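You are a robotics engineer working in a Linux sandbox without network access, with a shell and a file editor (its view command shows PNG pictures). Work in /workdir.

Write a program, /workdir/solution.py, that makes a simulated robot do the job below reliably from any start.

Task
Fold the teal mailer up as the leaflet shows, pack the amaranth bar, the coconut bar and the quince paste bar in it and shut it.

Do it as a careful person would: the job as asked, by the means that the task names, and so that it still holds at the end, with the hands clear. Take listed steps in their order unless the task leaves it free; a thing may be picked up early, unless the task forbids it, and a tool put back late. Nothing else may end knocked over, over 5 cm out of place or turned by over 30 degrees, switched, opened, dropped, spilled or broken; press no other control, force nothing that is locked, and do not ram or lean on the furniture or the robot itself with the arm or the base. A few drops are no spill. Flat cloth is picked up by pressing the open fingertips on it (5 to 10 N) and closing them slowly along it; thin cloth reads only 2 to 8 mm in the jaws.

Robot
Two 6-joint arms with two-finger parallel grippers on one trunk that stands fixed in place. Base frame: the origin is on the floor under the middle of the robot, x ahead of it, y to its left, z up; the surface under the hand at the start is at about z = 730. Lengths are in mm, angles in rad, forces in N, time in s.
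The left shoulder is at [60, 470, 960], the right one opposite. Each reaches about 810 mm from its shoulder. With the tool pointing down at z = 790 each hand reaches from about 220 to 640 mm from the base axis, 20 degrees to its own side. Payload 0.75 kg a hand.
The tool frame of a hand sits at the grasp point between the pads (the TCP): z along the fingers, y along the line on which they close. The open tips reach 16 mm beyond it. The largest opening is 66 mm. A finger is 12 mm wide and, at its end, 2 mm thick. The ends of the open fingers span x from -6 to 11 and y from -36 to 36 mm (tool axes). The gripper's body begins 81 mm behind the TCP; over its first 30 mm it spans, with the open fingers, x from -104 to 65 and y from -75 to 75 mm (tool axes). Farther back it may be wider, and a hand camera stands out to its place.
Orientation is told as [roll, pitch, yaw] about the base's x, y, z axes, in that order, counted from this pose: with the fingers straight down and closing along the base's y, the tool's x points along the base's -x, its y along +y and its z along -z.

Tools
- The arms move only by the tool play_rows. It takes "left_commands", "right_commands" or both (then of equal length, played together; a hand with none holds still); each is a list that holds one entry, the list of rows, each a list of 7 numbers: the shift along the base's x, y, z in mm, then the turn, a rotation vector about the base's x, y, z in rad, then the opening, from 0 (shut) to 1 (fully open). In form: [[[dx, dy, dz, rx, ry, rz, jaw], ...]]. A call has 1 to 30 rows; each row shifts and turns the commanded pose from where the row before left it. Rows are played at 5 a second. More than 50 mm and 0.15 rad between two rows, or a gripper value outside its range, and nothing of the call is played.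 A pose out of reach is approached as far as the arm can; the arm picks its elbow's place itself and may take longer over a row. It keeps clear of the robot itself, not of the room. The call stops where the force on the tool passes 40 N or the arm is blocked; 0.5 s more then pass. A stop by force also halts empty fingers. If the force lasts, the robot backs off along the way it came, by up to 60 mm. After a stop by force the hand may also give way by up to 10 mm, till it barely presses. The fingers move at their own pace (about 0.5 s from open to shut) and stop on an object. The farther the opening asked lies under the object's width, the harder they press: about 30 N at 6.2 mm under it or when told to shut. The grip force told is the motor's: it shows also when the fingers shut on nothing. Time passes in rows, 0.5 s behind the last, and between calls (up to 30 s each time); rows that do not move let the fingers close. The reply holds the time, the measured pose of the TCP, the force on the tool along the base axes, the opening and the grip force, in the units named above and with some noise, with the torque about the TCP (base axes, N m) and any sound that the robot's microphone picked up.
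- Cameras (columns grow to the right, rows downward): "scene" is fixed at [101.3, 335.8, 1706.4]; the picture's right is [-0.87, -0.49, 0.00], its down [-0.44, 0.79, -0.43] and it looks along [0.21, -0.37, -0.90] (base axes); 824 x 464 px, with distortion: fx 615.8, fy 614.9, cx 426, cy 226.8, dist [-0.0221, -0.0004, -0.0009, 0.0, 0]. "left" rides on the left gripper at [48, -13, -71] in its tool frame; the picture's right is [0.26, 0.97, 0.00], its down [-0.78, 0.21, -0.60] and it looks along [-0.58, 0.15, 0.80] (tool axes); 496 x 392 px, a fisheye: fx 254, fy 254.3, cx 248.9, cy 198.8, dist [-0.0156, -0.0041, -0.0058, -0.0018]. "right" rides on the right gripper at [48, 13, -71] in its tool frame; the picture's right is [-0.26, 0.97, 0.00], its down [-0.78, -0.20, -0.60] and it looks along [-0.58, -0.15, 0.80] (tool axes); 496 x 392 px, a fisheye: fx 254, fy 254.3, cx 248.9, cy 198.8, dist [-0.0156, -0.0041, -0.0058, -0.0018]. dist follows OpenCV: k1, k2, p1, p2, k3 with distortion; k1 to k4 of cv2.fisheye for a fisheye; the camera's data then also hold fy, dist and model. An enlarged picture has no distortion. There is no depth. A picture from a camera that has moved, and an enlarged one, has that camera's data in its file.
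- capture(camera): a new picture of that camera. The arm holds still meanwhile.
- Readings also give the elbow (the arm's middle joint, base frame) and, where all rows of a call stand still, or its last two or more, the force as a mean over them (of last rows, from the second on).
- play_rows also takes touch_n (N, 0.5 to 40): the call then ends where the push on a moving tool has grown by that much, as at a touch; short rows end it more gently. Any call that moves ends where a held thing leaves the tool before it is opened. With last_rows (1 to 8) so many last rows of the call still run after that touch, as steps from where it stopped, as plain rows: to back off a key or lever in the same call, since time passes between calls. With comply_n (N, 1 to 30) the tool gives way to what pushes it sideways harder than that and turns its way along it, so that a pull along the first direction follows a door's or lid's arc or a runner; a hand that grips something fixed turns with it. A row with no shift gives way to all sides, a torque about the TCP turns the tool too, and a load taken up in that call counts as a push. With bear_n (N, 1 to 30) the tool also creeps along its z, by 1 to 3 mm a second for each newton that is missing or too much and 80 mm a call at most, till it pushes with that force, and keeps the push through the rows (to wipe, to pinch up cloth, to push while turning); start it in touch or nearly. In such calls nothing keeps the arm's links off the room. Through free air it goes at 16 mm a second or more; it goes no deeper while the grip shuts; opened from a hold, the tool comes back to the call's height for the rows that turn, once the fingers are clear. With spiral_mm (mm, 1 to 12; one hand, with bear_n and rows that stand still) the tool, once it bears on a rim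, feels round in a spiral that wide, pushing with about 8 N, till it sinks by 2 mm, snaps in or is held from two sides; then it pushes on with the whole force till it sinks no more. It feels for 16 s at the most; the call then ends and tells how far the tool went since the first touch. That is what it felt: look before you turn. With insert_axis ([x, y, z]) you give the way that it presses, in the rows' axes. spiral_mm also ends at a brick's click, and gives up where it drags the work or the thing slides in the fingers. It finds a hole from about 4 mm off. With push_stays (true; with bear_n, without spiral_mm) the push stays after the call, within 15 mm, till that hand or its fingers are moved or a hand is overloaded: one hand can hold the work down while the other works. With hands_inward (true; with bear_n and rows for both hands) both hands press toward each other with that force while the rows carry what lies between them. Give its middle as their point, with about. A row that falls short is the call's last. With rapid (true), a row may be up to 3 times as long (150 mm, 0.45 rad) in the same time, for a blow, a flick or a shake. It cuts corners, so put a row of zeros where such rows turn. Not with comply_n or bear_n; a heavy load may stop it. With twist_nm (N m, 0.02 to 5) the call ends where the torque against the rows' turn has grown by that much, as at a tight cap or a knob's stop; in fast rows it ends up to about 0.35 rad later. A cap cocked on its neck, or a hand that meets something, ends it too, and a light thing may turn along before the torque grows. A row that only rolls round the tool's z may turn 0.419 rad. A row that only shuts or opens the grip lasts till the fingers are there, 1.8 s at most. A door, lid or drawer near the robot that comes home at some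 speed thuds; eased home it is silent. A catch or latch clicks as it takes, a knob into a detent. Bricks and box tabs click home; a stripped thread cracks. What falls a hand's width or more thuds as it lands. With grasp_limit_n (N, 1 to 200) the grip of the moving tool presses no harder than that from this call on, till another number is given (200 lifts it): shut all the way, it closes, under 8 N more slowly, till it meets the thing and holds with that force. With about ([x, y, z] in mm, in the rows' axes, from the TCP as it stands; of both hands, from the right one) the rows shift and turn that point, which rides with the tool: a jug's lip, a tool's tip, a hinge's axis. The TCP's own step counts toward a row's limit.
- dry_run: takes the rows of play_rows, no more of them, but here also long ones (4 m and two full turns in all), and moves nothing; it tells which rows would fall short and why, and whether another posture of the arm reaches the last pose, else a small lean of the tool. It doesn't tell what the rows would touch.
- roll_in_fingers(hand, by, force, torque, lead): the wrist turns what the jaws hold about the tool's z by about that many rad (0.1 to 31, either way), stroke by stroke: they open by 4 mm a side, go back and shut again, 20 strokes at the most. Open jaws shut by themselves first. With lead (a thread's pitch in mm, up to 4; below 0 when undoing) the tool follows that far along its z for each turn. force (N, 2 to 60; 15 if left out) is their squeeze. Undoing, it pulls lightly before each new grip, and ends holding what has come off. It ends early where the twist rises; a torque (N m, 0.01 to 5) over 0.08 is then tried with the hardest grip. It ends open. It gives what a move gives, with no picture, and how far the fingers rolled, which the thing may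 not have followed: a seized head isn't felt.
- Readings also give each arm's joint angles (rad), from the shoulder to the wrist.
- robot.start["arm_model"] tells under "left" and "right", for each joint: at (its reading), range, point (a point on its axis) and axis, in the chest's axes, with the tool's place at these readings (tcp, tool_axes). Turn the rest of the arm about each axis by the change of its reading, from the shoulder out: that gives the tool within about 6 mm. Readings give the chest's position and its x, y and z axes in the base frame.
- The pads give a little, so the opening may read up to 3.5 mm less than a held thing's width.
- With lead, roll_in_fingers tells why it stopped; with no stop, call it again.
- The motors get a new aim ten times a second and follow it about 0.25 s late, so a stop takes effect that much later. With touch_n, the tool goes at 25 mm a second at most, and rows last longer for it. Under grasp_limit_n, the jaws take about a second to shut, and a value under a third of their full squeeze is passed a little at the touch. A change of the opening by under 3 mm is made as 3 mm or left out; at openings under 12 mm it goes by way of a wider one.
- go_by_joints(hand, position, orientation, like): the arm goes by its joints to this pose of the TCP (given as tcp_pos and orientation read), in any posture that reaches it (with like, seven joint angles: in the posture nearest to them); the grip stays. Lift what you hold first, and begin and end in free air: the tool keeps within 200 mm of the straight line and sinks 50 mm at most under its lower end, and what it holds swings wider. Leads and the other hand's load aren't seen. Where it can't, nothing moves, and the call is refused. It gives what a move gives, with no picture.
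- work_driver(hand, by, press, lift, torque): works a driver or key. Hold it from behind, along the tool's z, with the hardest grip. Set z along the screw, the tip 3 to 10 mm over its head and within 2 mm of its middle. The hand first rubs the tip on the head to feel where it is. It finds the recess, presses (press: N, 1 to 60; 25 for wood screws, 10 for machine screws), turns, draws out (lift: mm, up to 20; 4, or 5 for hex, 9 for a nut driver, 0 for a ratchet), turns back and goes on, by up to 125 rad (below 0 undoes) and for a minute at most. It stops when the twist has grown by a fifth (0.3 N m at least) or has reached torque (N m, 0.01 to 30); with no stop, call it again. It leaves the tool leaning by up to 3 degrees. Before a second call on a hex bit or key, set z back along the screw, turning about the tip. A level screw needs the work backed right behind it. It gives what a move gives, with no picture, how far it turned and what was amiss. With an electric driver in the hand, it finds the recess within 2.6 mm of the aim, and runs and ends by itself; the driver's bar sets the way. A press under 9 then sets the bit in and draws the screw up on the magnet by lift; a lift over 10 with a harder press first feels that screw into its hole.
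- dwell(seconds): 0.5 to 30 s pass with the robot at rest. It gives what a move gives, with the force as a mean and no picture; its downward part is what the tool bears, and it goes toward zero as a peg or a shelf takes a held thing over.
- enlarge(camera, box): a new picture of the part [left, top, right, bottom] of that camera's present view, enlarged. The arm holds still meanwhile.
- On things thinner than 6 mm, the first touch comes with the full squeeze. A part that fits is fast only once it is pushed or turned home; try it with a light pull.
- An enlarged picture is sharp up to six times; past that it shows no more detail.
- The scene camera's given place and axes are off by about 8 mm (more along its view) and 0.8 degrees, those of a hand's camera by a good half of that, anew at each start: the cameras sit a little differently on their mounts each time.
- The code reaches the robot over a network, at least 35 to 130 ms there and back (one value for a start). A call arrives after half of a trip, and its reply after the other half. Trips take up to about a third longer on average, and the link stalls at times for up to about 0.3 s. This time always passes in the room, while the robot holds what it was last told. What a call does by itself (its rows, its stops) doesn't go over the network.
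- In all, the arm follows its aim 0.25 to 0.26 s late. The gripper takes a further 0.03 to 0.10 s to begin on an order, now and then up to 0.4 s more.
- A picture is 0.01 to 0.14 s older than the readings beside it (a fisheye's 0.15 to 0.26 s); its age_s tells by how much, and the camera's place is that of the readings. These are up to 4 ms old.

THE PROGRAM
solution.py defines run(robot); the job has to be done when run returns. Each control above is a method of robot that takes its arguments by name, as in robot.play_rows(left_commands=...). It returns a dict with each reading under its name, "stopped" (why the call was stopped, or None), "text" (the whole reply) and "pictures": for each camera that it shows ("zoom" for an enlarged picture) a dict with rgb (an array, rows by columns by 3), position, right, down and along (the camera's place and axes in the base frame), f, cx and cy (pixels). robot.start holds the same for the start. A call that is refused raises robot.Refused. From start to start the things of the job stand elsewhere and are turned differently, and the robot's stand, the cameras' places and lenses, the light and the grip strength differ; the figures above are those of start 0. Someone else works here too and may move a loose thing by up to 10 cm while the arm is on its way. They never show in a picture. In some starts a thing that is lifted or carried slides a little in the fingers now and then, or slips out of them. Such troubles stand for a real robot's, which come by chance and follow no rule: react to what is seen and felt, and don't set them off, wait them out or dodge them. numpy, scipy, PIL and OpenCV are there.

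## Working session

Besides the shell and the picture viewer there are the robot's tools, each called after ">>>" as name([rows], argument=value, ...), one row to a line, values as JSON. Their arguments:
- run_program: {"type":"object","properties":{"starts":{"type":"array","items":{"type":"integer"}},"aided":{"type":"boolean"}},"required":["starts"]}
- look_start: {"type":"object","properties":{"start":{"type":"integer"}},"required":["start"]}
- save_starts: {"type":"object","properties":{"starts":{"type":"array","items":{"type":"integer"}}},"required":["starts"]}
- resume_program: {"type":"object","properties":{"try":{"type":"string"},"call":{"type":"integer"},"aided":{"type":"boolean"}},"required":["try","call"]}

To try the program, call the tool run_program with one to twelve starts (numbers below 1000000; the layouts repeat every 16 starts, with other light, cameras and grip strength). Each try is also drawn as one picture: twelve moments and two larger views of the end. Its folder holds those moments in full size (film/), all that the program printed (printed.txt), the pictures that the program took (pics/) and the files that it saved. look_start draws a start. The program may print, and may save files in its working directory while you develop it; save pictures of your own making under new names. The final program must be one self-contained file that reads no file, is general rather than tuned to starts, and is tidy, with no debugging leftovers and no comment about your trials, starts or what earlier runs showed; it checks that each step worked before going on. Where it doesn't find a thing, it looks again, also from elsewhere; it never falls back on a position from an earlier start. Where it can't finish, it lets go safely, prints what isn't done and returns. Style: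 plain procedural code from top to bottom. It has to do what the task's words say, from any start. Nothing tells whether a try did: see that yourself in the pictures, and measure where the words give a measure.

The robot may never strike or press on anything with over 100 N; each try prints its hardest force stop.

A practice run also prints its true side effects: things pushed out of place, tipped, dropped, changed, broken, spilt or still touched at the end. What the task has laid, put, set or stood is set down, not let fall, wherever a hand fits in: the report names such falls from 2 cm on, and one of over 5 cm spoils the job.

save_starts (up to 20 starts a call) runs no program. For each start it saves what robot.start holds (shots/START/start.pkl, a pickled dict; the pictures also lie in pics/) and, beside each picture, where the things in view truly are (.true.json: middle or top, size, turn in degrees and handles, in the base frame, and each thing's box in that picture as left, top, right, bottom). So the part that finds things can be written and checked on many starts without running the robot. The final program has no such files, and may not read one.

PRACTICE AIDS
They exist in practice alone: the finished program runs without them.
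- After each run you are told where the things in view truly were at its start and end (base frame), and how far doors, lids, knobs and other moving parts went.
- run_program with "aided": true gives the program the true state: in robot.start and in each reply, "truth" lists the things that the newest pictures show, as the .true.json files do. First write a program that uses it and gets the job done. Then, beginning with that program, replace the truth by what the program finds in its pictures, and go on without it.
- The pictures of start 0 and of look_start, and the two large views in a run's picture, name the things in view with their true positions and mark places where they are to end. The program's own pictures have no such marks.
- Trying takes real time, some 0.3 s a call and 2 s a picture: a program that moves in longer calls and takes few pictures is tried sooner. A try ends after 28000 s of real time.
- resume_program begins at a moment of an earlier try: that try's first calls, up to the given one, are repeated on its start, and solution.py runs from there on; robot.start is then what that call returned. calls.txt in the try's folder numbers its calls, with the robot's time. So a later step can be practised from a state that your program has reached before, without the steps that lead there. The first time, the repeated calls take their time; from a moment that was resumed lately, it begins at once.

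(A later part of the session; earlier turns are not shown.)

```bash
cd /workdir; ls; ls src dev; wc -l src/*.py; cat src/a_geom.py src/b_arm.py
```

```text
__pycache__
dev
geo.py
pics
runs
shots
show.py
solution.py
src
start0
dev:
base.py
cal_all.pkl
dry.py
e1.py
e10.py
e2.py
e3.py
e4.py
e5.py
e6.py
e7.py
e8.py
e9.py
exp.py
exp1.txt
f1.py
f10.py
f11.py
f12.py
f13.py
f14.py
f15.py
f2.py
f3.py
f4.py
f5.py
f6.py
f7.py
f8.py
f9.py
hand.py
harness.py
kin.py
lay.py
lg.sh
lib.py
lib2.py
mk.sh
model.py
mont.py
mot.py
mot2.py
opt.py
p1.py
p10.py
p11.py
p2.py
p3.py
p4.py
p5.py
p6.py
p7.py
p8.py
p9.py
pl.py
pl2.py
rect.png
rect.py
rect2.py
t1.py
t10.py
t11.py
t2.py
t3.py
t4.py
t5.py
t6.py
t7.py
t8.py
t9.py
u1.py
u2.py
u3.py
u4.py

src:
a_geom.py
b_arm.py
c_see.py
d_track.py
e_drag.py
f_fold.py
g_sides.py
h_lid.py
  160 src/a_geom.py
  246 src/b_arm.py
  191 src/c_see.py
  190 src/d_track.py
   81 src/e_drag.py
   65 src/f_fold.py
  128 src/g_sides.py
   24 src/h_lid.py
 1085 total
import time
from types import SimpleNamespace

import cv2
import numpy as np
from scipy.optimize import least_squares
from scipy.spatial.transform import Rotation

LEFT, RIGHT = 'left', 'right'
SIDE = {LEFT: 1, RIGHT: -1}
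OTHER = {LEFT: RIGHT, RIGHT: LEFT}
UP = np.array([0., 0., 1.])

world = SimpleNamespace()                       # robot, newest reply, scene camera
box = SimpleNamespace()                         # the mailer's place and crease angles
arms = {hand: SimpleNamespace() for hand in SIDE}


class GiveUp(Exception):
    """A step can't be finished."""


# ---------------------------------------------------------------- geometry

def unit(v):
    return np.asarray(v, float) / np.linalg.norm(v)


def turn_by(vector):
    return cv2.Rodrigues(np.asarray(vector, float))[0]


def turn_of(matrix):
    return Rotation.from_matrix(matrix).as_rotvec()


def about_y(angle):
    c, s = np.cos(angle), np.sin(angle)
    return np.array([[c, 0, s], [0, 1, 0], [-s, 0, c]])


def about_z(angle):
    c, s = np.cos(angle), np.sin(angle)
    return np.array([[c, -s, 0], [s, c, 0], [0, 0, 1]])


def heading(matrix):
    return np.arctan2(matrix[1, 0], matrix[0, 0])


def inside(polygon, points):
    a, b = polygon[None], np.roll(polygon, -1, 0)[None]
    x, y = points[:, :1], points[:, 1:2]
    cut = a[..., 0] + (b[..., 0] - a[..., 0]) * (y - a[..., 1]) / (b[..., 1] - a[..., 1] + 1e-9)
    return (((a[..., 1] > y) != (b[..., 1] > y)) & (x < cut)).sum(1) % 2 == 1


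# ---------------------------------------------------------------- the mailer
# The mailer's frame lies in the middle of its floor: x to the right wall, y to the lid, z up.

HALF_CARD = 1.5


def mailer_panels():
    """Each panel's parent, a point on its crease, the crease's direction and its flat outline."""
    def mirrored(half):
        return half + [(-x, y) for x, y in half[::-1]]

    table = {
        'floor': (None, (0, 0), (0, 0), mirrored([(83.3, -51.5), (83.3, 51.5)])),
        'front': ('floor', (0, -51.5), (-1, 0), mirrored(
            [(1, -99.2), (6, -100.8), (9.4, -104.4), (11.2, -110.1), (80.3, -110.1), (80.3, -51.5)])),
        'back': ('floor', (0, 51.5), (1, 0), mirrored([(80.3, 51.5), (80.3, 110.6)])),
        'lid': ('back', (0, 110.6), (1, 0), mirrored([(72.6, 110.6), (72.6, 210)])),
        'tuck': ('lid', (0, 210), (1, 0), mirrored(
            [(67.5, 210), (67.5, 241.4), (65.9, 249.3), (61, 256.6), (54.2, 261.2), (45.7, 262.9)]))}
    for hand, side in SIDE.items():
        for name, parent, crease, outline in (
                ('outer', 'floor', 83.3,
                 [(83.3, -51.6), (89, -53), (142.4, -53), (142.4, 53), (89, 53), (83.3, 51.6)]),
                ('top', hand + ' outer', 142.4, [(142.4, -48.7), (149.2, -48.4), (149.2, 48.4), (142.4, 48.7)]),
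                ('inner', hand + ' top', 149.2, [(149.2, -48.4), (205.6, -45.5), (205.6, 45.5), (149.2, 48.4)]),
                ('front ear', 'front', 79.9,
                 [(79.9, -108), (101.8, -106.8), (127, -92.4), (127, -59), (122.8, -54.7), (79.9, -54.7)]),
                ('back ear', 'back', 79.9,
                 [(79.9, 54.7), (122.8, 54.7), (127, 59), (127, 92.4), (101.8, 106.8), (79.9, 108)]),
                ('wing', 'lid', 72.1,
                 [(72.1, 113.4), (80, 114.4), (85.8, 116.7), (96.6, 123.6), (105.8, 132.6), (114, 143),
                  (121.9, 155.6), (121.9, 186), (72.1, 204.2)])):
            table[f'{hand} {name}'] = (parent, (-side * crease, 0), (0, side),
                                       [(-side * x, y) for x, y in outline][::-side])
    return {name: SimpleNamespace(parent=parent, pivot=np.array([*pivot, 0.]), axis=np.array([*axis, 0.]),
                                  outline=np.array(outline, float))
            for name, (parent, pivot, axis, outline) in table.items()}


PANELS = mailer_panels()


def panel_frames(angles):
    """Turn and shift that bring each panel from the flat blank to its folded place."""
    frames = {None: (np.eye(3), np.zeros(3))}
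    for name, panel in PANELS.items():
        fold = turn_by(panel.axis * np.radians(angles.get(name, 0)))
        turn, shift = frames[panel.parent]
        frames[name] = (turn @ fold, turn @ (panel.pivot - fold @ panel.pivot) + shift)
    del frames[None]
    return frames


def cut_edges():
    """Points along the blank's outline: their panel's number, place and outward direction."""
    found = []
    for number, panel in enumerate(PANELS.values()):
        for a, b in zip(panel.outline, np.roll(panel.outline, -1, 0)):
            count = int(np.linalg.norm(b - a) / 4.5)
            along = unit(b - a)
            found += [(number, *(a + (b - a) * (i + .5) / count), 0, along[1], -along[0], 0) for i in range(count)]
    found = np.array(found)
    free = ~np.any([inside(panel.outline, found[:, 1:3] + .8 * found[:, 4:6]) for panel in PANELS.values()], 0)
    return found[free, 0].astype(int), found[free, 1:4], found[free, 4:7]


EDGE_PANEL, EDGE_POINT, EDGE_OUT = cut_edges()


def at(x, y, z):
    """A point of the mailer's frame in the base frame."""
    return box.centre + box.turn @ [x, y, z]


def in_box(point):
    return (point - box.centre) @ box.turn


def on_panel(name, point, angles=None):
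    """Where a point of the flat blank is now, or would be with some crease angles changed."""
    turn, shift = panel_frames({**box.angles, **(angles or {})})[name]
    return at(*(turn @ np.asarray(point, float) + shift))


def tilt(lean, toward):
    side = np.radians(toward)
    return turn_by(np.radians(lean) * np.array([-np.sin(side), np.cos(side), 0]))


def leaning(lean, toward, spin):
    """Fingers down, the camera on the side `spin`, the wrist leant to the side `toward` (degrees)."""
    return tilt(lean, toward) @ about_z(np.radians(spin)) @ np.diag([1., -1, -1])


def tool(hand, lean, toward, spin, second_lean=(0, 0)):
    """The same in the mailer's frame, and then leant to another side: told for the right hand, mirrored for the left."""
    turn = tilt(*second_lean) @ leaning(lean, toward, spin)
    return box.turn @ (turn if hand == RIGHT else np.diag([-1, 1, 1]) @ turn @ np.diag([1, -1, 1]))


def own(hand, x, y, z=0.):
    """A point told for the right hand's half of the mailer, in this hand's half."""
    return np.array([-SIDE[hand] * x, y, z], float)

# ---------------------------------------------------------------- the arms

DOWN = np.diag([-1., 1., -1.])                  # the tool's axes at orientation zero
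TIP = np.array([3.5, 0, 17.3])                  # between the fingers' ends, in the tool frame
OPENING = 66.
LINKS = np.array([(0, 0, 0), (60, 0, 300), (0, 0, 0), (0, 0, 300), (0, 0, 0), (0, 0, 200.)])
STIFFNESS = np.array([240, 265, 227, 60, 80, 20.])              # N m per rad
FRICTION = np.array([3.5, 17.3, 7.8, 4.6, 4.9, 5.8]) * 1e-3     # how far a moving joint trails for it
SHOULDER_STOP, ELBOW_STRAIGHT = 1.215, .3
ERROR_SPREAD = np.array([.02, .02, .02, .04, .04, .04, 4, 4, 3, 1.5, 1.5, 1.5])


def shoulder(hand):
    return np.array([60., 470 * SIDE[hand], 960])


def forward(hand, joints):
    place, turn = shoulder(hand), np.eye(3)
    for number, (angle, link) in enumerate(zip(joints, LINKS)):
        turn = turn @ (about_y(angle) if number in (1, 2, 4) else about_z(-SIDE[hand] * angle))
        place = place + turn @ link
    return place, turn


def inverse(hand, place, turn, near=None):
    """The joint angles for a pose of the TCP, or None out of reach."""
    side, upper, bend = SIDE[hand], np.hypot(60, 300), np.arctan2(60, 300)
    wrist = place - 200 * turn[:, 2] - shoulder(hand)
    span = np.linalg.norm(wrist)
    if span > upper + 299.5:
        return None
    swing = np.arctan2(wrist[1], wrist[0])
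    lift = (np.arctan2(np.hypot(*wrist[:2]), wrist[2]) - bend
            - np.arccos(np.clip((upper ** 2 + span ** 2 - 300 ** 2) / (2 * upper * span), -1, 1)))
    elbow = np.pi + bend - np.arccos(np.clip((upper ** 2 + 300 ** 2 - span ** 2) / (600 * upper), -1, 1))
    rest = (about_z(swing) @ about_y(lift + elbow)).T @ turn
    postures = [np.array([-side * swing, lift, elbow, -side * np.arctan2(g * rest[1, 2], g * rest[0, 2]),
                          g * np.arccos(np.clip(rest[2, 2], -1, 1)),
                          -side * np.arctan2(g * rest[2, 1], -g * rest[2, 0])]) for g in (1, -1)]
    return postures[0] if near is None else min(postures, key=lambda q: np.abs(q - near)[3:5].sum())


def read_pose(hand):
    reply = world.reply
    return (np.array(reply[hand + '_tcp_pos'], float),
            Rotation.from_euler('xyz', reply[hand + '_orientation']).as_matrix() @ DOWN)


def read_joints(hand):
    told = np.delete(np.array(world.reply[hand + '_joint angles'], float), 2)
    exact = inverse(hand, *read_pose(hand), told)
    return told if exact is None else exact


def tip_at(hand, joints, errors=None):
    """The fingertips' true pose at these readings, given the arm's measured errors."""
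    errors = arms[hand].errors if errors is None else errors
    place, turn = forward(hand, joints + errors[:6])
    return place + errors[6:9] + turn @ (errors[9:] + TIP), turn


def tip_pose(hand, joints=None):
    place, turn = tip_at(hand, read_joints(hand) if joints is None else joints)
    return place + arms[hand].offset, turn


def joints_for(hand, tip, turn, near=None):
    arm = arms[hand]
    joints = inverse(hand, tip - arm.offset - arm.errors[6:9] - turn @ (arm.errors[9:] + TIP), turn, near)
    if joints is None or joints[1] - arm.errors[1] > SHOULDER_STOP or joints[2] - arm.errors[2] < ELBOW_STRAIGHT:
        raise GiveUp(f'a place is out of the {hand} arm\'s reach')
    return joints - arm.errors[:6]


def giving(joints, work):
    """How far the soft joints give under the load whose work (N m) at a posture is `work`."""
    return np.array([work(joints + nudge) - work(joints) for nudge in 1e-5 * np.eye(6)]) / 1e-5 / STIFFNESS


def leads(hand, joints):
    """How far the command has to be ahead of each joint, when it rises and when it falls."""
    def weight(q):
        place, turn = forward(hand, q)
        return 3.01 * np.cos(q[1]) - .6 * np.sin(q[1]) + .00525 * place[2] - .606 * turn[2, 2] - .019 * turn[2, 0]

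    sag = giving(joints, weight)
    return sag + np.outer([1, -1], FRICTION + .22 * np.abs(sag)) + arms[hand].extra_leads


def trail(hand):
    """How far the commanded joints are ahead of the read ones."""
    joints = read_joints(hand)
    commanded = inverse(hand, *arms[hand].command, joints)
    return leads(hand, joints).mean(0) if commanded is None else commanded - joints


def anchor(hand):
    """Plan on from where the arm has really got to, without load."""
    arm = arms[hand]
    arm.joints = arm.aim = read_joints(hand)
    arm.travelled, arm.push = np.zeros(6), np.zeros(3)
    rising, falling = leads(hand, arm.joints)
    arm.slack = np.clip((trail(hand) - falling) / (rising - falling), 0, 1)


def row_to(hand, joints, jaw, push):
    """The rows to one posture: each joint's command is led by its friction, its sag and the push."""
    arm = arms[hand]
    aim = joints + (giving(joints, lambda q: tip_at(hand, q)[0] @ push / 1000) if push.any() else 0)
    change = aim - arm.aim
    moves = np.abs(change) > .0012
    arm.slack = np.where(moves, change > 0, arm.slack)
    arm.travelled = np.where(moves, change + arm.travelled * (change * arm.travelled > 0), arm.travelled)
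    rising, falling = leads(hand, joints)
    place, turn = forward(hand, aim + falling + arm.slack * (rising - falling))
    shift, twist = place - arm.command[0], turn_of(turn @ arm.command[1].T)
    count = int(max(np.linalg.norm(shift) / 48, np.linalg.norm(twist) / .145)) + 1
    arm.command, arm.aim = (place, turn), np.where(moves, aim, arm.aim)
    arm.joints, arm.jaw, arm.push = joints, jaw, push
    return [[*map(float, shift / count), *map(float, twist / count), float(jaw)]] * count


def rows_to(hand, tip=None, turn=None, jaw=None, push=None, step=10):
    """Rows straight from the planned pose to a new one; what isn't given is kept."""
    arm, rows = arms[hand], []
    (old_tip, old_turn), old_jaw, old_push = tip_pose(hand, arm.joints), arm.jaw, arm.push
    arm.turn = arm.turn if turn is None else turn
    shift = np.zeros(3) if tip is None else tip - old_tip
    twist = turn_of(arm.turn @ old_turn.T)
    opening = 0 if jaw is None else jaw - old_jaw
    load = np.zeros(3) if push is None else push - old_push
    count = int(max(np.linalg.norm(shift) / step, 130 * np.linalg.norm(twist) / step, np.linalg.norm(load) / 4.1)) + 1
    for part in np.arange(1, count + 1) / count:
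        joints = joints_for(hand, old_tip + shift * part, turn_by(twist * part) @ old_turn, arm.joints)
        rows += row_to(hand, joints, np.clip(old_jaw + opening * part, 0, 1), old_push + load * part)
    return rows


def command_outright(hand, joints):
    """Go to these joint angles; after it the commanded pose is known, whatever it was before."""
    arm = arms[hand]
    arm.command = forward(hand, joints)
    world.reply = world.robot.go_by_joints(
        hand=hand, position=arm.command[0].tolist(), like=np.insert(joints, 2, 0).tolist(),
        orientation=Rotation.from_matrix(arm.command[1] @ DOWN).as_euler('xyz').tolist())
    anchor(hand)


def resync(hand):
    """In free air, after a call that has changed the commanded pose by itself."""
    command_outright(hand, read_joints(hand) + leads(hand, read_joints(hand)).mean(0))


def recover():
    """A stop changes the commands of both hands: set them anew, where the hands are."""
    for hand in SIDE:
        resync(hand)


def play(rows, **options):
    """Play the rows of one hand or both. False if they were cut short."""
    length = max(map(len, rows.values()))
    rows = {hand: part + [[0.] * 6 + part[-1][6:]] * (length - len(part)) for hand, part in rows.items()}
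    for first in range(0, length, 30):
        reply = world.reply = world.robot.play_rows(
            **{hand + '_commands': [part[first:first + 30]] for hand, part in rows.items()}, **options)
        if reply['stopped'] or 'out of reach' in reply['text']:
            note('CUT', [l[:150] for l in reply['text'].split('\n') if 'reach' in l])
            recover()
            return False
    return True


def move(hand, *tips, **how):
    return play({hand: [row for tip in tips or [None] for row in rows_to(hand, tip, **how)]})


def set_jaw(hand, jaw, **options):
    """Open or shut the fingers where they are."""
    arms[hand].jaw = jaw
    return play({hand: [[0.] * 6 + [float(jaw)]] * 3}, **options)


def learn_leads(hand):
    """After a move through free air: how far each joint has trailed in the direction that it went."""
    arm, behind = arms[hand], trail(hand)
    LEADLOG.append((hand, arm.joints, arm.travelled, behind, leads(hand, arm.joints)))
    rising = arm.travelled > 0
    miss = np.clip(behind - np.where(rising, *leads(hand, arm.joints)), -.012, .012) * (np.abs(arm.travelled) > .015)
    arm.extra_leads = arm.extra_leads + miss * np.where([rising, ~rising], .5, .1)
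    anchor(hand)


def place_tip(hand, tip, turn=None, jaw=None, tries=2, step=15):
    """Straight through free air, and once more if the tip isn't there."""
    for _ in range(tries):
        anchor(hand)
        move(hand, tip, turn=turn, jaw=jaw, step=step)
        learn_leads(hand)
        if np.linalg.norm(tip_pose(hand)[0] - tip) < 1:
            break


def rows_by_joints(hand, tip, turn, jaw):
    arm = arms[hand]
    anchor(hand)
    start, goal = arm.joints, joints_for(hand, tip, turn)
    count = int(max(np.linalg.norm(tip - tip_pose(hand)[0]) / 40, np.abs(goal - start).max() / .13)) + 1
    arm.turn = turn
    return [row for i in range(count)
            for row in row_to(hand, start + (goal - start) * (i + 1) / count, arm.jaw if jaw is None else jaw, arm.push)]


def travel(hand, tip, turn, jaw=None):
    """A long way through free air, straight in the joints."""
    travel_both({hand: (tip, turn, jaw)})


def travel_both(goals):
    play({hand: rows_by_joints(hand, *goal) for hand, goal in goals.items()})
    for hand in goals:
        learn_leads(hand)


def touch_down(hand, point, force):
    """Lower the tip onto a level face at this point and press; the height at which it stands."""
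    play({hand: rows_to(hand, point, step=6) + rows_to(hand, push=-force * UP)})
    return tip_pose(hand)[0][2]


def lift(hand, height, step=20):
    anchor(hand)
    move(hand, tip_pose(hand)[0] + height * UP, step=step)


def draw_back(hand, length, step=20):
    """Leave along the fingers' own line."""
    anchor(hand)
    tip, turn = tip_pose(hand)
    move(hand, tip - length * turn[:, 2], step=step)


def wait(seconds):
    world.reply = world.robot.dwell(seconds=seconds)
```

```bash
cd /workdir; cat src/c_see.py src/d_track.py
```

```text
# ---------------------------------------------------------------- pictures

def project(picture, points, camera):
    """Pixels of points, for a camera pose (place, axes) given in the points' frame."""
    q = (np.atleast_2d(points) - camera[0]) @ camera[1]
    model, k = picture.get('model'), picture.get('dist')
    if model == 'fisheye':
        off = np.hypot(q[:, 0], q[:, 1]) + 1e-9
        angle = np.arctan2(off, q[:, 2])
        x, y = q[:, :2].T * angle * np.polyval([*k[3::-1], 1], angle ** 2) / off
    else:
        x, y = q[:, :2].T / np.maximum(q[:, 2], 1e-3)
        if model is not None:
            r2 = np.minimum(x * x + y * y, 2)
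            gain = 1 + r2 * (k[0] + r2 * (k[1] + r2 * k[4]))
            x, y = (x * gain + 2 * k[2] * x * y + k[3] * (r2 + 2 * x * x),
                    y * gain + k[2] * (r2 + 2 * y * y) + 2 * k[3] * x * y)
    return np.column_stack([picture['f'] * x + picture['cx'], picture.get('fy', picture['f']) * y + picture['cy']])


def told_camera(picture):
    axes = np.column_stack([picture['right'], picture['down'], picture['along']]).astype(float)
    u, _, v = np.linalg.svd(axes)
    return np.array(picture['position'], float), u @ v


def sample(image, pixels):
    """Values of a one-channel image at pixels of any shape; nan outside it."""
    flat = pixels.reshape(-1, pixels.shape[-2], 2).astype(np.float32)
    values = cv2.remap(image, flat[..., 0], flat[..., 1], cv2.INTER_LINEAR, borderValue=float('nan'))
    return values.reshape(pixels.shape[:-1])


def colours(picture):
    """Per pixel: the amount of teal, its share of the brightness, and the brightness."""
    if 'teal' not in picture:
        r, g, b = cv2.split(cv2.GaussianBlur(picture['rgb'].astype(np.float32), (0, 0), .6))
        picture['teal'] = (.6 * g + .4 * b - r, (np.minimum(g, 1.15 * b) - r) / (g + 25),
                           np.maximum(np.maximum(r, g), b))
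    return picture['teal']


def edge_points(angles, eye, chosen=slice(None)):
    """The outline of the faces turned to the eye: points, outward and lengthwise directions."""
    frames = list(panel_frames(angles).values())
    turns = np.array([frame[0] for frame in frames])[EDGE_PANEL[chosen]]
    points = np.einsum('nij,nj->ni', turns, EDGE_POINT[chosen]) + np.array([f[1] for f in frames])[EDGE_PANEL[chosen]]
    out, normal = np.einsum('nij,nj->ni', turns, EDGE_OUT[chosen]), turns[:, :, 2]
    facing = np.sign(((eye - points) * normal).sum(1))
    return points + HALF_CARD * facing[:, None] * normal, out, np.cross(normal, out)


def in_plain_sight(points, angles, eye):
    seen = np.ones(len(points), bool)
    for panel, (turn, shift) in zip(PANELS.values(), panel_frames(angles).values()):
        local, source = (points - shift) @ turn, (eye - shift) @ turn
        behind = np.flatnonzero(seen & (local[:, 2] * np.sign(source[2]) < -.5))
        part = local[behind, 2:] / (local[behind, 2:] - source[2])
        seen[behind] = ~inside(panel.outline, (local[behind] + part * (source - local[behind]))[:, :2])
    return seen


def edge_pixels(picture, camera, angles):
    """For the outline points in sight: their numbers, pixels, outward directions and pixels per mm."""
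    points, out, along = edge_points(angles, camera[0])
    pixels = project(picture, points, camera)
    tangent = project(picture, points + along, camera) - pixels
    across = np.column_stack([tangent[:, 1], -tangent[:, 0]]) / (np.linalg.norm(tangent, axis=1)[:, None] + 1e-9)
    spread = ((project(picture, points + out, camera) - pixels) * across).sum(1)
    scale = picture['f'] / np.linalg.norm(points - camera[0], axis=1)
    height, width = picture['rgb'].shape[:2]
    usable = (np.abs(spread) > .12 * scale) & (np.abs(pixels - [width / 2, height / 2]) < [width / 2 - 3, height / 2 - 3]).all(1)
    if picture.get('model') == 'fisheye':
        usable &= np.linalg.norm(pixels - [picture['cx'], picture['cy']], axis=1) < .49 * width
    chosen = np.flatnonzero(usable)
    chosen = chosen[in_plain_sight(points[chosen], angles, camera[0])]
    return chosen, pixels[chosen], (across * np.sign(spread)[:, None])[chosen], scale[chosen]


def find_edges(picture, pixels, outward, reach):
    """From each pixel, the way along `outward` to where teal ends; nan if not within `reach` pixels."""
    amount, share, bright = colours(picture)
    steps = np.arange(-np.ceil(reach.max()) - 3, np.ceil(reach.max()) + 3.1, .5)
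    probes = pixels[:, None] + outward[:, None] * steps[None, :, None]
    amount, share, bright = sample(amount, probes), sample(share, probes), sample(bright, probes)
    middle = steps[5:-5]
    fall = np.nan_to_num(amount[:, 3:-7] - amount[:, 7:-3]) / (np.nan_to_num(amount[:, :-10]).clip(0) + 20)
    good = (share[:, :-10] > .2) & (np.minimum(share[:, 10:], share[:, 8:-2]) < .6 * share[:, :-10])
    score = np.where(good & (np.abs(middle) < reach[:, None] + .5), fall * np.exp(-.35 * (middle / reach[:, None]) ** 2), 0)
    best, rows = np.clip(score.argmax(1), 1, len(middle) - 2), np.arange(len(pixels))
    before, peak, after = fall[rows, best - 1], fall[rows, best], fall[rows, best + 1]
    fine = np.clip(.5 * (before - after) / np.minimum(before - 2 * peak + after, -1e-6), -1, 1)
    return np.where(score.max(1) > .12, middle[best] + .5 * fine, np.nan)


def fit_outline(picture, camera, angles, spread, loose=None, reaches=(12, 8, 5, 3, 2, 1.5), pivot=(0, 0, 0)):
    """Refine a camera's pose in the mailer's frame, and the crease angles named in `loose`.

    `spread` tells how far the pose may be off (shifts in mm, turns about `pivot` in rad) and
    `loose` the same for angles. Gives the pose, the angles, the number of outline points that
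    fit, and what remains uncertain of each value."""
    names, pivot = list(loose or {}), np.asarray(pivot, float)
    spread = np.array([*spread, *[loose[name] for name in names]], float)
    nudges = np.diag([.02] * 3 + [1e-4] * 3 + [.02] * len(names))

    def state(x):
        turn = turn_by(x[3:6])
        return ((pivot + turn @ (camera[0] - pivot) + x[:3], turn @ camera[1]),
                {**angles, **{name: angles.get(name, 0) + change for name, change in zip(names, x[6:])}})

    def misses(x):
        pose, folded = state(x)
        return ((project(picture, edge_points(folded, eye, chosen)[0], pose) - targets) * outward).sum(1) / noise

    x, fitting, information = np.zeros(len(spread)), 0, np.diag(spread ** -2)
    for reach in reaches:
        eye = state(x)[0][0]
        chosen, pixels, outward, scale = edge_pixels(picture, *state(x))
        if len(chosen) < 8:
            break
        ways = find_edges(picture, pixels, outward, np.clip(reach * scale, 2.5, 45))
        found = ~np.isnan(ways)
        chosen, outward, noise = chosen[found], outward[found], np.hypot(.6, .5 * scale[found])
        targets = pixels[found] + outward * ways[found, None]
        if len(chosen) < 8:
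            break
        for _ in range(3):
            miss = misses(x)
            slopes = np.column_stack([(misses(x + nudge) - miss) / nudge.sum() for nudge in nudges])
            weight = .3 / (1 + (miss / max(reach / 2.5, .8)) ** 2)
            information = (slopes.T * weight) @ slopes + np.diag(spread ** -2)
            x = x - np.linalg.solve(information, (slopes.T * weight) @ miss + x / spread ** 2)
        fitting = int((np.abs(misses(x)) < 1.2).sum())
    return *state(x), fitting, np.sqrt(np.diag(np.linalg.inv(information)))


# The fingers as the hand's camera sees them: outline points in the tool frame and their directions.

def finger_outline(width):
    points, directions = [], []
    for side in (1, -1):
        face = width / 2 - .08
        for a in np.linspace(2, 36, 18):
            points.append([8.5 + .209 * a, side * (face + .99 + .408 * a), TIP[2] - a])
            directions.append([.209, side * .408, -1])
        for a in np.linspace(.15, .85, 7):
            points.append([8.5 - 10.05 * a, side * face, TIP[2]])
            directions.append([1, 0, 0])
        for a in np.linspace(2, 44, 18):
            points.append([-1.55 - .339 * a, side * (face + .088 * a), TIP[2] - a])
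            directions.append([.339, -side * .088, 1])
    return np.array(points), np.array(directions)


def measure_mount(hand, picture):
    """Where the hand's camera really sits in the tool frame, from the open fingers in its picture."""
    place, turn = read_pose(hand)
    told = told_camera(picture)
    nominal = ((told[0] - place) @ turn, turn.T @ told[1])
    points, directions = finger_outline(world.reply[hand + '_width'])

    def mount(x):
        return nominal[0] + x[:3], turn_by(x[3:]) @ nominal[1]

    def outline(x):
        pixels = project(picture, points, mount(x))
        tangent = project(picture, points + .1 * directions, mount(x)) - pixels
        across = np.column_stack([tangent[:, 1], -tangent[:, 0]]) / np.linalg.norm(tangent, axis=1)[:, None]
        middles = np.repeat(pixels.reshape(2, -1, 2).mean(1), len(points) // 2, 0)
        return pixels, across * np.sign(((pixels - middles) * across).sum(1))[:, None]

    def contrast(x):
        pixels, out = outline(x)
        return np.nansum(np.clip(sample(shade, pixels + 3 * out) - sample(shade, pixels - 3 * out), -.5, .5))

    bright = colours(picture)[2]
    shade, sideways = np.log(bright + 30), np.arange(-10, 10.1, 1.25)
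    x = max((np.r_[nominal[1] @ [a, b, c], 0, 0, 0] for a in sideways for b in sideways for c in (-9, -4.5, 0, 4.5, 9)),
            key=contrast)
    for reach in (7, 4, 2, 2):
        pixels, out = outline(x)
        steps = np.arange(-reach - 1, reach + 1.1, .25)
        values = sample(bright, pixels[:, None] + out[:, None] * steps[None, :, None])
        rise = np.nan_to_num(values[:, 4:] - values[:, :-4])
        targets, clear = pixels + out * steps[2:-2][rise.argmax(1), None], rise.max(1) > 8
        x = least_squares(lambda x: np.r_[((project(picture, points, mount(x)) - targets) * out).sum(1) * clear,
                                          x / [8, 8, 8, .008, .008, .008]],
                          x, loss='cauchy', f_scale=max(.7, reach / 5), x_scale=[1, 1, 1, .005, .005, .005]).x
    return mount(x)


# ---------------------------------------------------------------- keeping track of the mailer

TABLE = 730.
GRID_STEP = 4.
GRID = np.stack(np.meshgrid(np.arange(-100, 1000, GRID_STEP), np.arange(-800, 600, GRID_STEP), indexing='ij'), -1)


def from_above(image, picture, camera, height):
    """An image laid out on the level plane at this height, one value per grid cell."""
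    points = np.column_stack([GRID.reshape(-1, 2), np.full(GRID[..., 0].size, height)])
    pixels = project(picture, points, camera)
    pixels[(points - camera[0]) @ camera[1][:, 2] < 20] = -9
    return sample(image, pixels.reshape(GRID.shape))


def search_mailer(picture, camera, turns, radius):
    """The place whose outline covers the teal best, within `radius` of the present one, and how well."""
    teal = from_above(colours(picture)[1], picture, camera, box.centre[2])
    evidence = np.where(np.isnan(teal), 0, np.where(teal > .22, 1, -.5)).astype(np.float32)
    far = np.linalg.norm(GRID - box.centre[:2], axis=2) > radius
    frames, eye, best = panel_frames(box.angles), camera[0] - box.centre, (-np.inf,)
    for change in turns:
        turn, shape = about_z(change) @ box.turn, np.zeros((161, 161), np.uint8)
        for name, panel in PANELS.items():
            corners = (np.pad(panel.outline, ((0, 0), (0, 1))) @ frames[name][0].T + frames[name][1]) @ turn.T
            shadow = corners + (corners - eye) * corners[:, 2:] / (eye[2] - corners[:, 2:])
            cv2.fillPoly(shape, [np.round((shadow[:, 1::-1] / GRID_STEP + 80) * 16).astype(np.int32)], 1, shift=4)
        pattern = 2. * shape - cv2.dilate(shape, np.ones((11, 11), np.uint8))
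        match = np.where(far, -np.inf, cv2.filter2D(evidence, -1, pattern.astype(np.float32), borderType=0))
        cell = np.unravel_index(match.argmax(), match.shape)
        if match[cell] > best[0]:
            best = (match[cell], np.array([*GRID[cell], box.centre[2]]), turn, match[cell] / shape.sum())
    return best[1:]


def in_box_frame(camera):
    return in_box(camera[0]), box.turn.T @ camera[1]


def scene_view():
    return world.robot.capture(camera='scene')['pictures']['scene']


def scene_zoom(points, margin):
    """An enlarged scene picture of these points and `margin` mm around them."""
    picture = world.scene_picture
    height, width = picture['rgb'].shape[:2]
    pixels = project(picture, points, world.scene_camera)
    room = margin * picture['f'] / np.linalg.norm(np.mean(points, 0) - world.scene_camera[0])
    low, high = pixels.min(0) - room, pixels.max(0) + room
    half = np.array([width, height]) / 2 * np.clip(((high - low) / [width, height]).max(), 1 / 6, .99)
    middle = np.clip((low + high) / 2, half, [width, height] - half)
    area = [float(v) for v in (*(middle - half), *(middle + half))]
    return world.robot.enlarge(camera='scene', box=area)['pictures']['zoom']


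def mailer_zoom(margin=25):
    return scene_zoom(edge_points(box.angles, UP)[0] @ box.turn.T + box.centre, margin)


def set_box_by(seen, camera):
    """Put the mailer where a camera, seen at this pose in its frame, says."""
    box.turn = about_z(heading(camera[1] @ seen[1].T))
    box.centre = np.array([*(camera[0] - box.turn @ seen[0])[:2], box.centre[2]])


def watch(loose=None, picture=None, shift=6.):
    """Measure the mailer's place and some crease angles with the scene camera."""
    picture = picture or mailer_zoom()
    seen, box.angles, fitting, doubt = fit_outline(
        picture, in_box_frame(world.scene_camera), box.angles, (shift, shift, .01, 1e-5, 1e-5, shift / 120), loose)
    set_box_by(seen, world.scene_camera)
    return fitting


def hand_view(hand):
    """A picture from the hand's camera at rest, and where that camera is thought to be."""
    time.sleep(.25)
    picture = world.robot.capture(camera=hand)['pictures'][hand]
    return picture, hand_camera(hand)


def hand_camera(hand):
    (tip, turn), mount = tip_pose(hand), arms[hand].mount
    return tip + turn @ (mount[0] - TIP), turn @ mount[1]


def tip_by_camera(hand, camera):
    mount = arms[hand].mount
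    turn = camera[1] @ mount[1].T
    return camera[0] - turn @ (mount[0] - TIP), turn


def sighting_misses(hand, sightings, errors):
    misses = [errors / ERROR_SPREAD]
    for joints, seen_tip, seen_turn in sightings:
        tip, turn = tip_at(hand, joints, errors)
        misses += [(tip - seen_tip) / 1.5, turn_of(turn @ seen_turn.T) / .008]
    return np.concatenate(misses)


def look(hand, loose=None):
    """Measure with the hand's camera where the mailer lies beside its fingertips, and some crease angles."""
    picture, camera = hand_view(hand)
    tip = tip_pose(hand)[0]
    seen, angles, fitting, doubt = fit_outline(picture, in_box_frame(camera), box.angles, (5, 5, 2.5, .015, .015, .03),
                                               loose, pivot=in_box(tip))
    seen_tip = tip_by_camera(hand, seen)[0]
    note('look', hand, fitting, doubt[:3], 'moved', seen_tip - in_box(tip), 'offset', arms[hand].offset @ box.turn)
    if fitting < 55:
        return False
    box.angles, box.turn = angles, about_z(heading(camera[1] @ seen[1].T))
    shift = tip - at(*seen_tip)
    box.centre, arms[hand].offset = box.centre + shift * [1, 1, 0], arms[hand].offset - shift * UP
    return True


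# ---------------------------------------------------------------- getting ready

def aside(hand):
    return np.array([350., 290 * SIDE[hand] - 30, 960]), DOWN


def stand_aside(*hands, jaw=None):
    travel_both({hand: (*aside(hand), jaw) for hand in hands or SIDE})


def begin(robot):
    world.robot, world.reply = robot, robot.start
    world.scene_picture = robot.start['pictures']['scene']
    world.scene_camera = told_camera(world.scene_picture)
    box.centre, box.turn, box.angles = np.array([400, -100, TABLE + HALF_CARD]), np.eye(3), {}
    for hand, arm in arms.items():
        arm.errors, arm.offset = np.zeros(12), np.zeros(3)
        arm.extra_leads = np.zeros((2, 6)) + [0, -.0066, .001, .001, -.001, 0]
        arm.jaw, arm.turn = .95, DOWN
        command_outright(hand, joints_for(hand, *aside(hand)))


def find_blank():
    """Find the flat blank in the scene picture; gives that camera's pose in the blank's frame."""
    box.centre, box.turn, quality = search_mailer(scene_view(), world.scene_camera, np.radians(np.arange(0, 360, 4)), 500)
    if quality < .35:
        raise GiveUp('the flat mailer is not to be seen')
    picture, seen = mailer_zoom(40), in_box_frame(world.scene_camera)
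    seen = fit_outline(picture, seen, {}, (20, 20, 12, .005, .005, .05), reaches=(20, 14, 9, 6))[0]
    seen, _, fitting, doubt = fit_outline(picture, seen, {}, (20, 20, 12, .012, .012, .05))
    note('scene', quality, fitting, doubt)
    return seen


def survey():
    """Look at the flat blank from several poses; that gives its place, the arms' errors and the scene camera's."""
    scene_seen, sightings = find_blank(), {hand: [] for hand in SIDE}
    middle = np.array([np.clip(box.centre[0], 330, 380), np.clip(box.centre[1], -110, -40), box.centre[2]])
    for hand, side in SIDE.items():
        for place, lean, spin in (((40, 70, 150), 18, 0), ((10, 20, 100), 35, -55), ((60, 50, 110), 25, 35)):
            travel(hand, middle + np.multiply(place, (1, side, 1)), leaning(lean, 100 * side, 180 + spin * side))
            time.sleep(.25)
            picture = world.robot.capture(camera=hand)['pictures'][hand]
            if not hasattr(arms[hand], 'mount'):
                arms[hand].mount = measure_mount(hand, picture)
            camera = hand_camera(hand)
            centre, turn, _ = search_mailer(picture, camera, np.radians(np.arange(-10, 11, 2.5)), 70)
            seen = (camera[0] - centre) @ turn, turn.T @ camera[1]
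            seen = fit_outline(picture, seen, {}, (15, 15, 12, .06, .06, .06), reaches=(25, 18, 12, 8))[0]
            seen, _, fitting, doubt = fit_outline(picture, seen, {}, (15, 15, 12, .06, .06, .06))
            note('survey', hand, fitting, doubt[:3])
            if fitting >= 50:
                sightings[hand].append((read_joints(hand), *tip_by_camera(hand, seen)))
        stand_aside(hand)
        if not sightings[hand]:
            raise GiveUp(f'the {hand} camera does not see the mailer')

    def placed(x, hand):
        return [(joints, x[:3] + about_z(x[3]) @ tip, about_z(x[3]) @ turn) for joints, tip, turn in sightings[hand]]

    def misses(x):
        return np.concatenate([[(x[2] - TABLE - HALF_CARD) / 3]] + [
            sighting_misses(hand, placed(x, hand), errors) for hand, errors in zip(SIDE, x[4:].reshape(2, -1))])

    x = least_squares(misses, np.r_[box.centre, heading(box.turn), np.zeros(24)], loss='soft_l1',
                      x_scale=np.r_[5, 5, 5, .02, ERROR_SPREAD, ERROR_SPREAD]).x
    box.centre, box.turn = x[:3], about_z(x[3])
    world.scene_camera = at(*scene_seen[0]), box.turn @ scene_seen[1]
    for hand, errors in zip(SIDE, x[4:].reshape(2, -1)):
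        arms[hand].errors = errors
        note(hand, errors[:6] * 1e3, errors[6:], sighting_misses(hand, placed(x, hand), errors)[12:])
```

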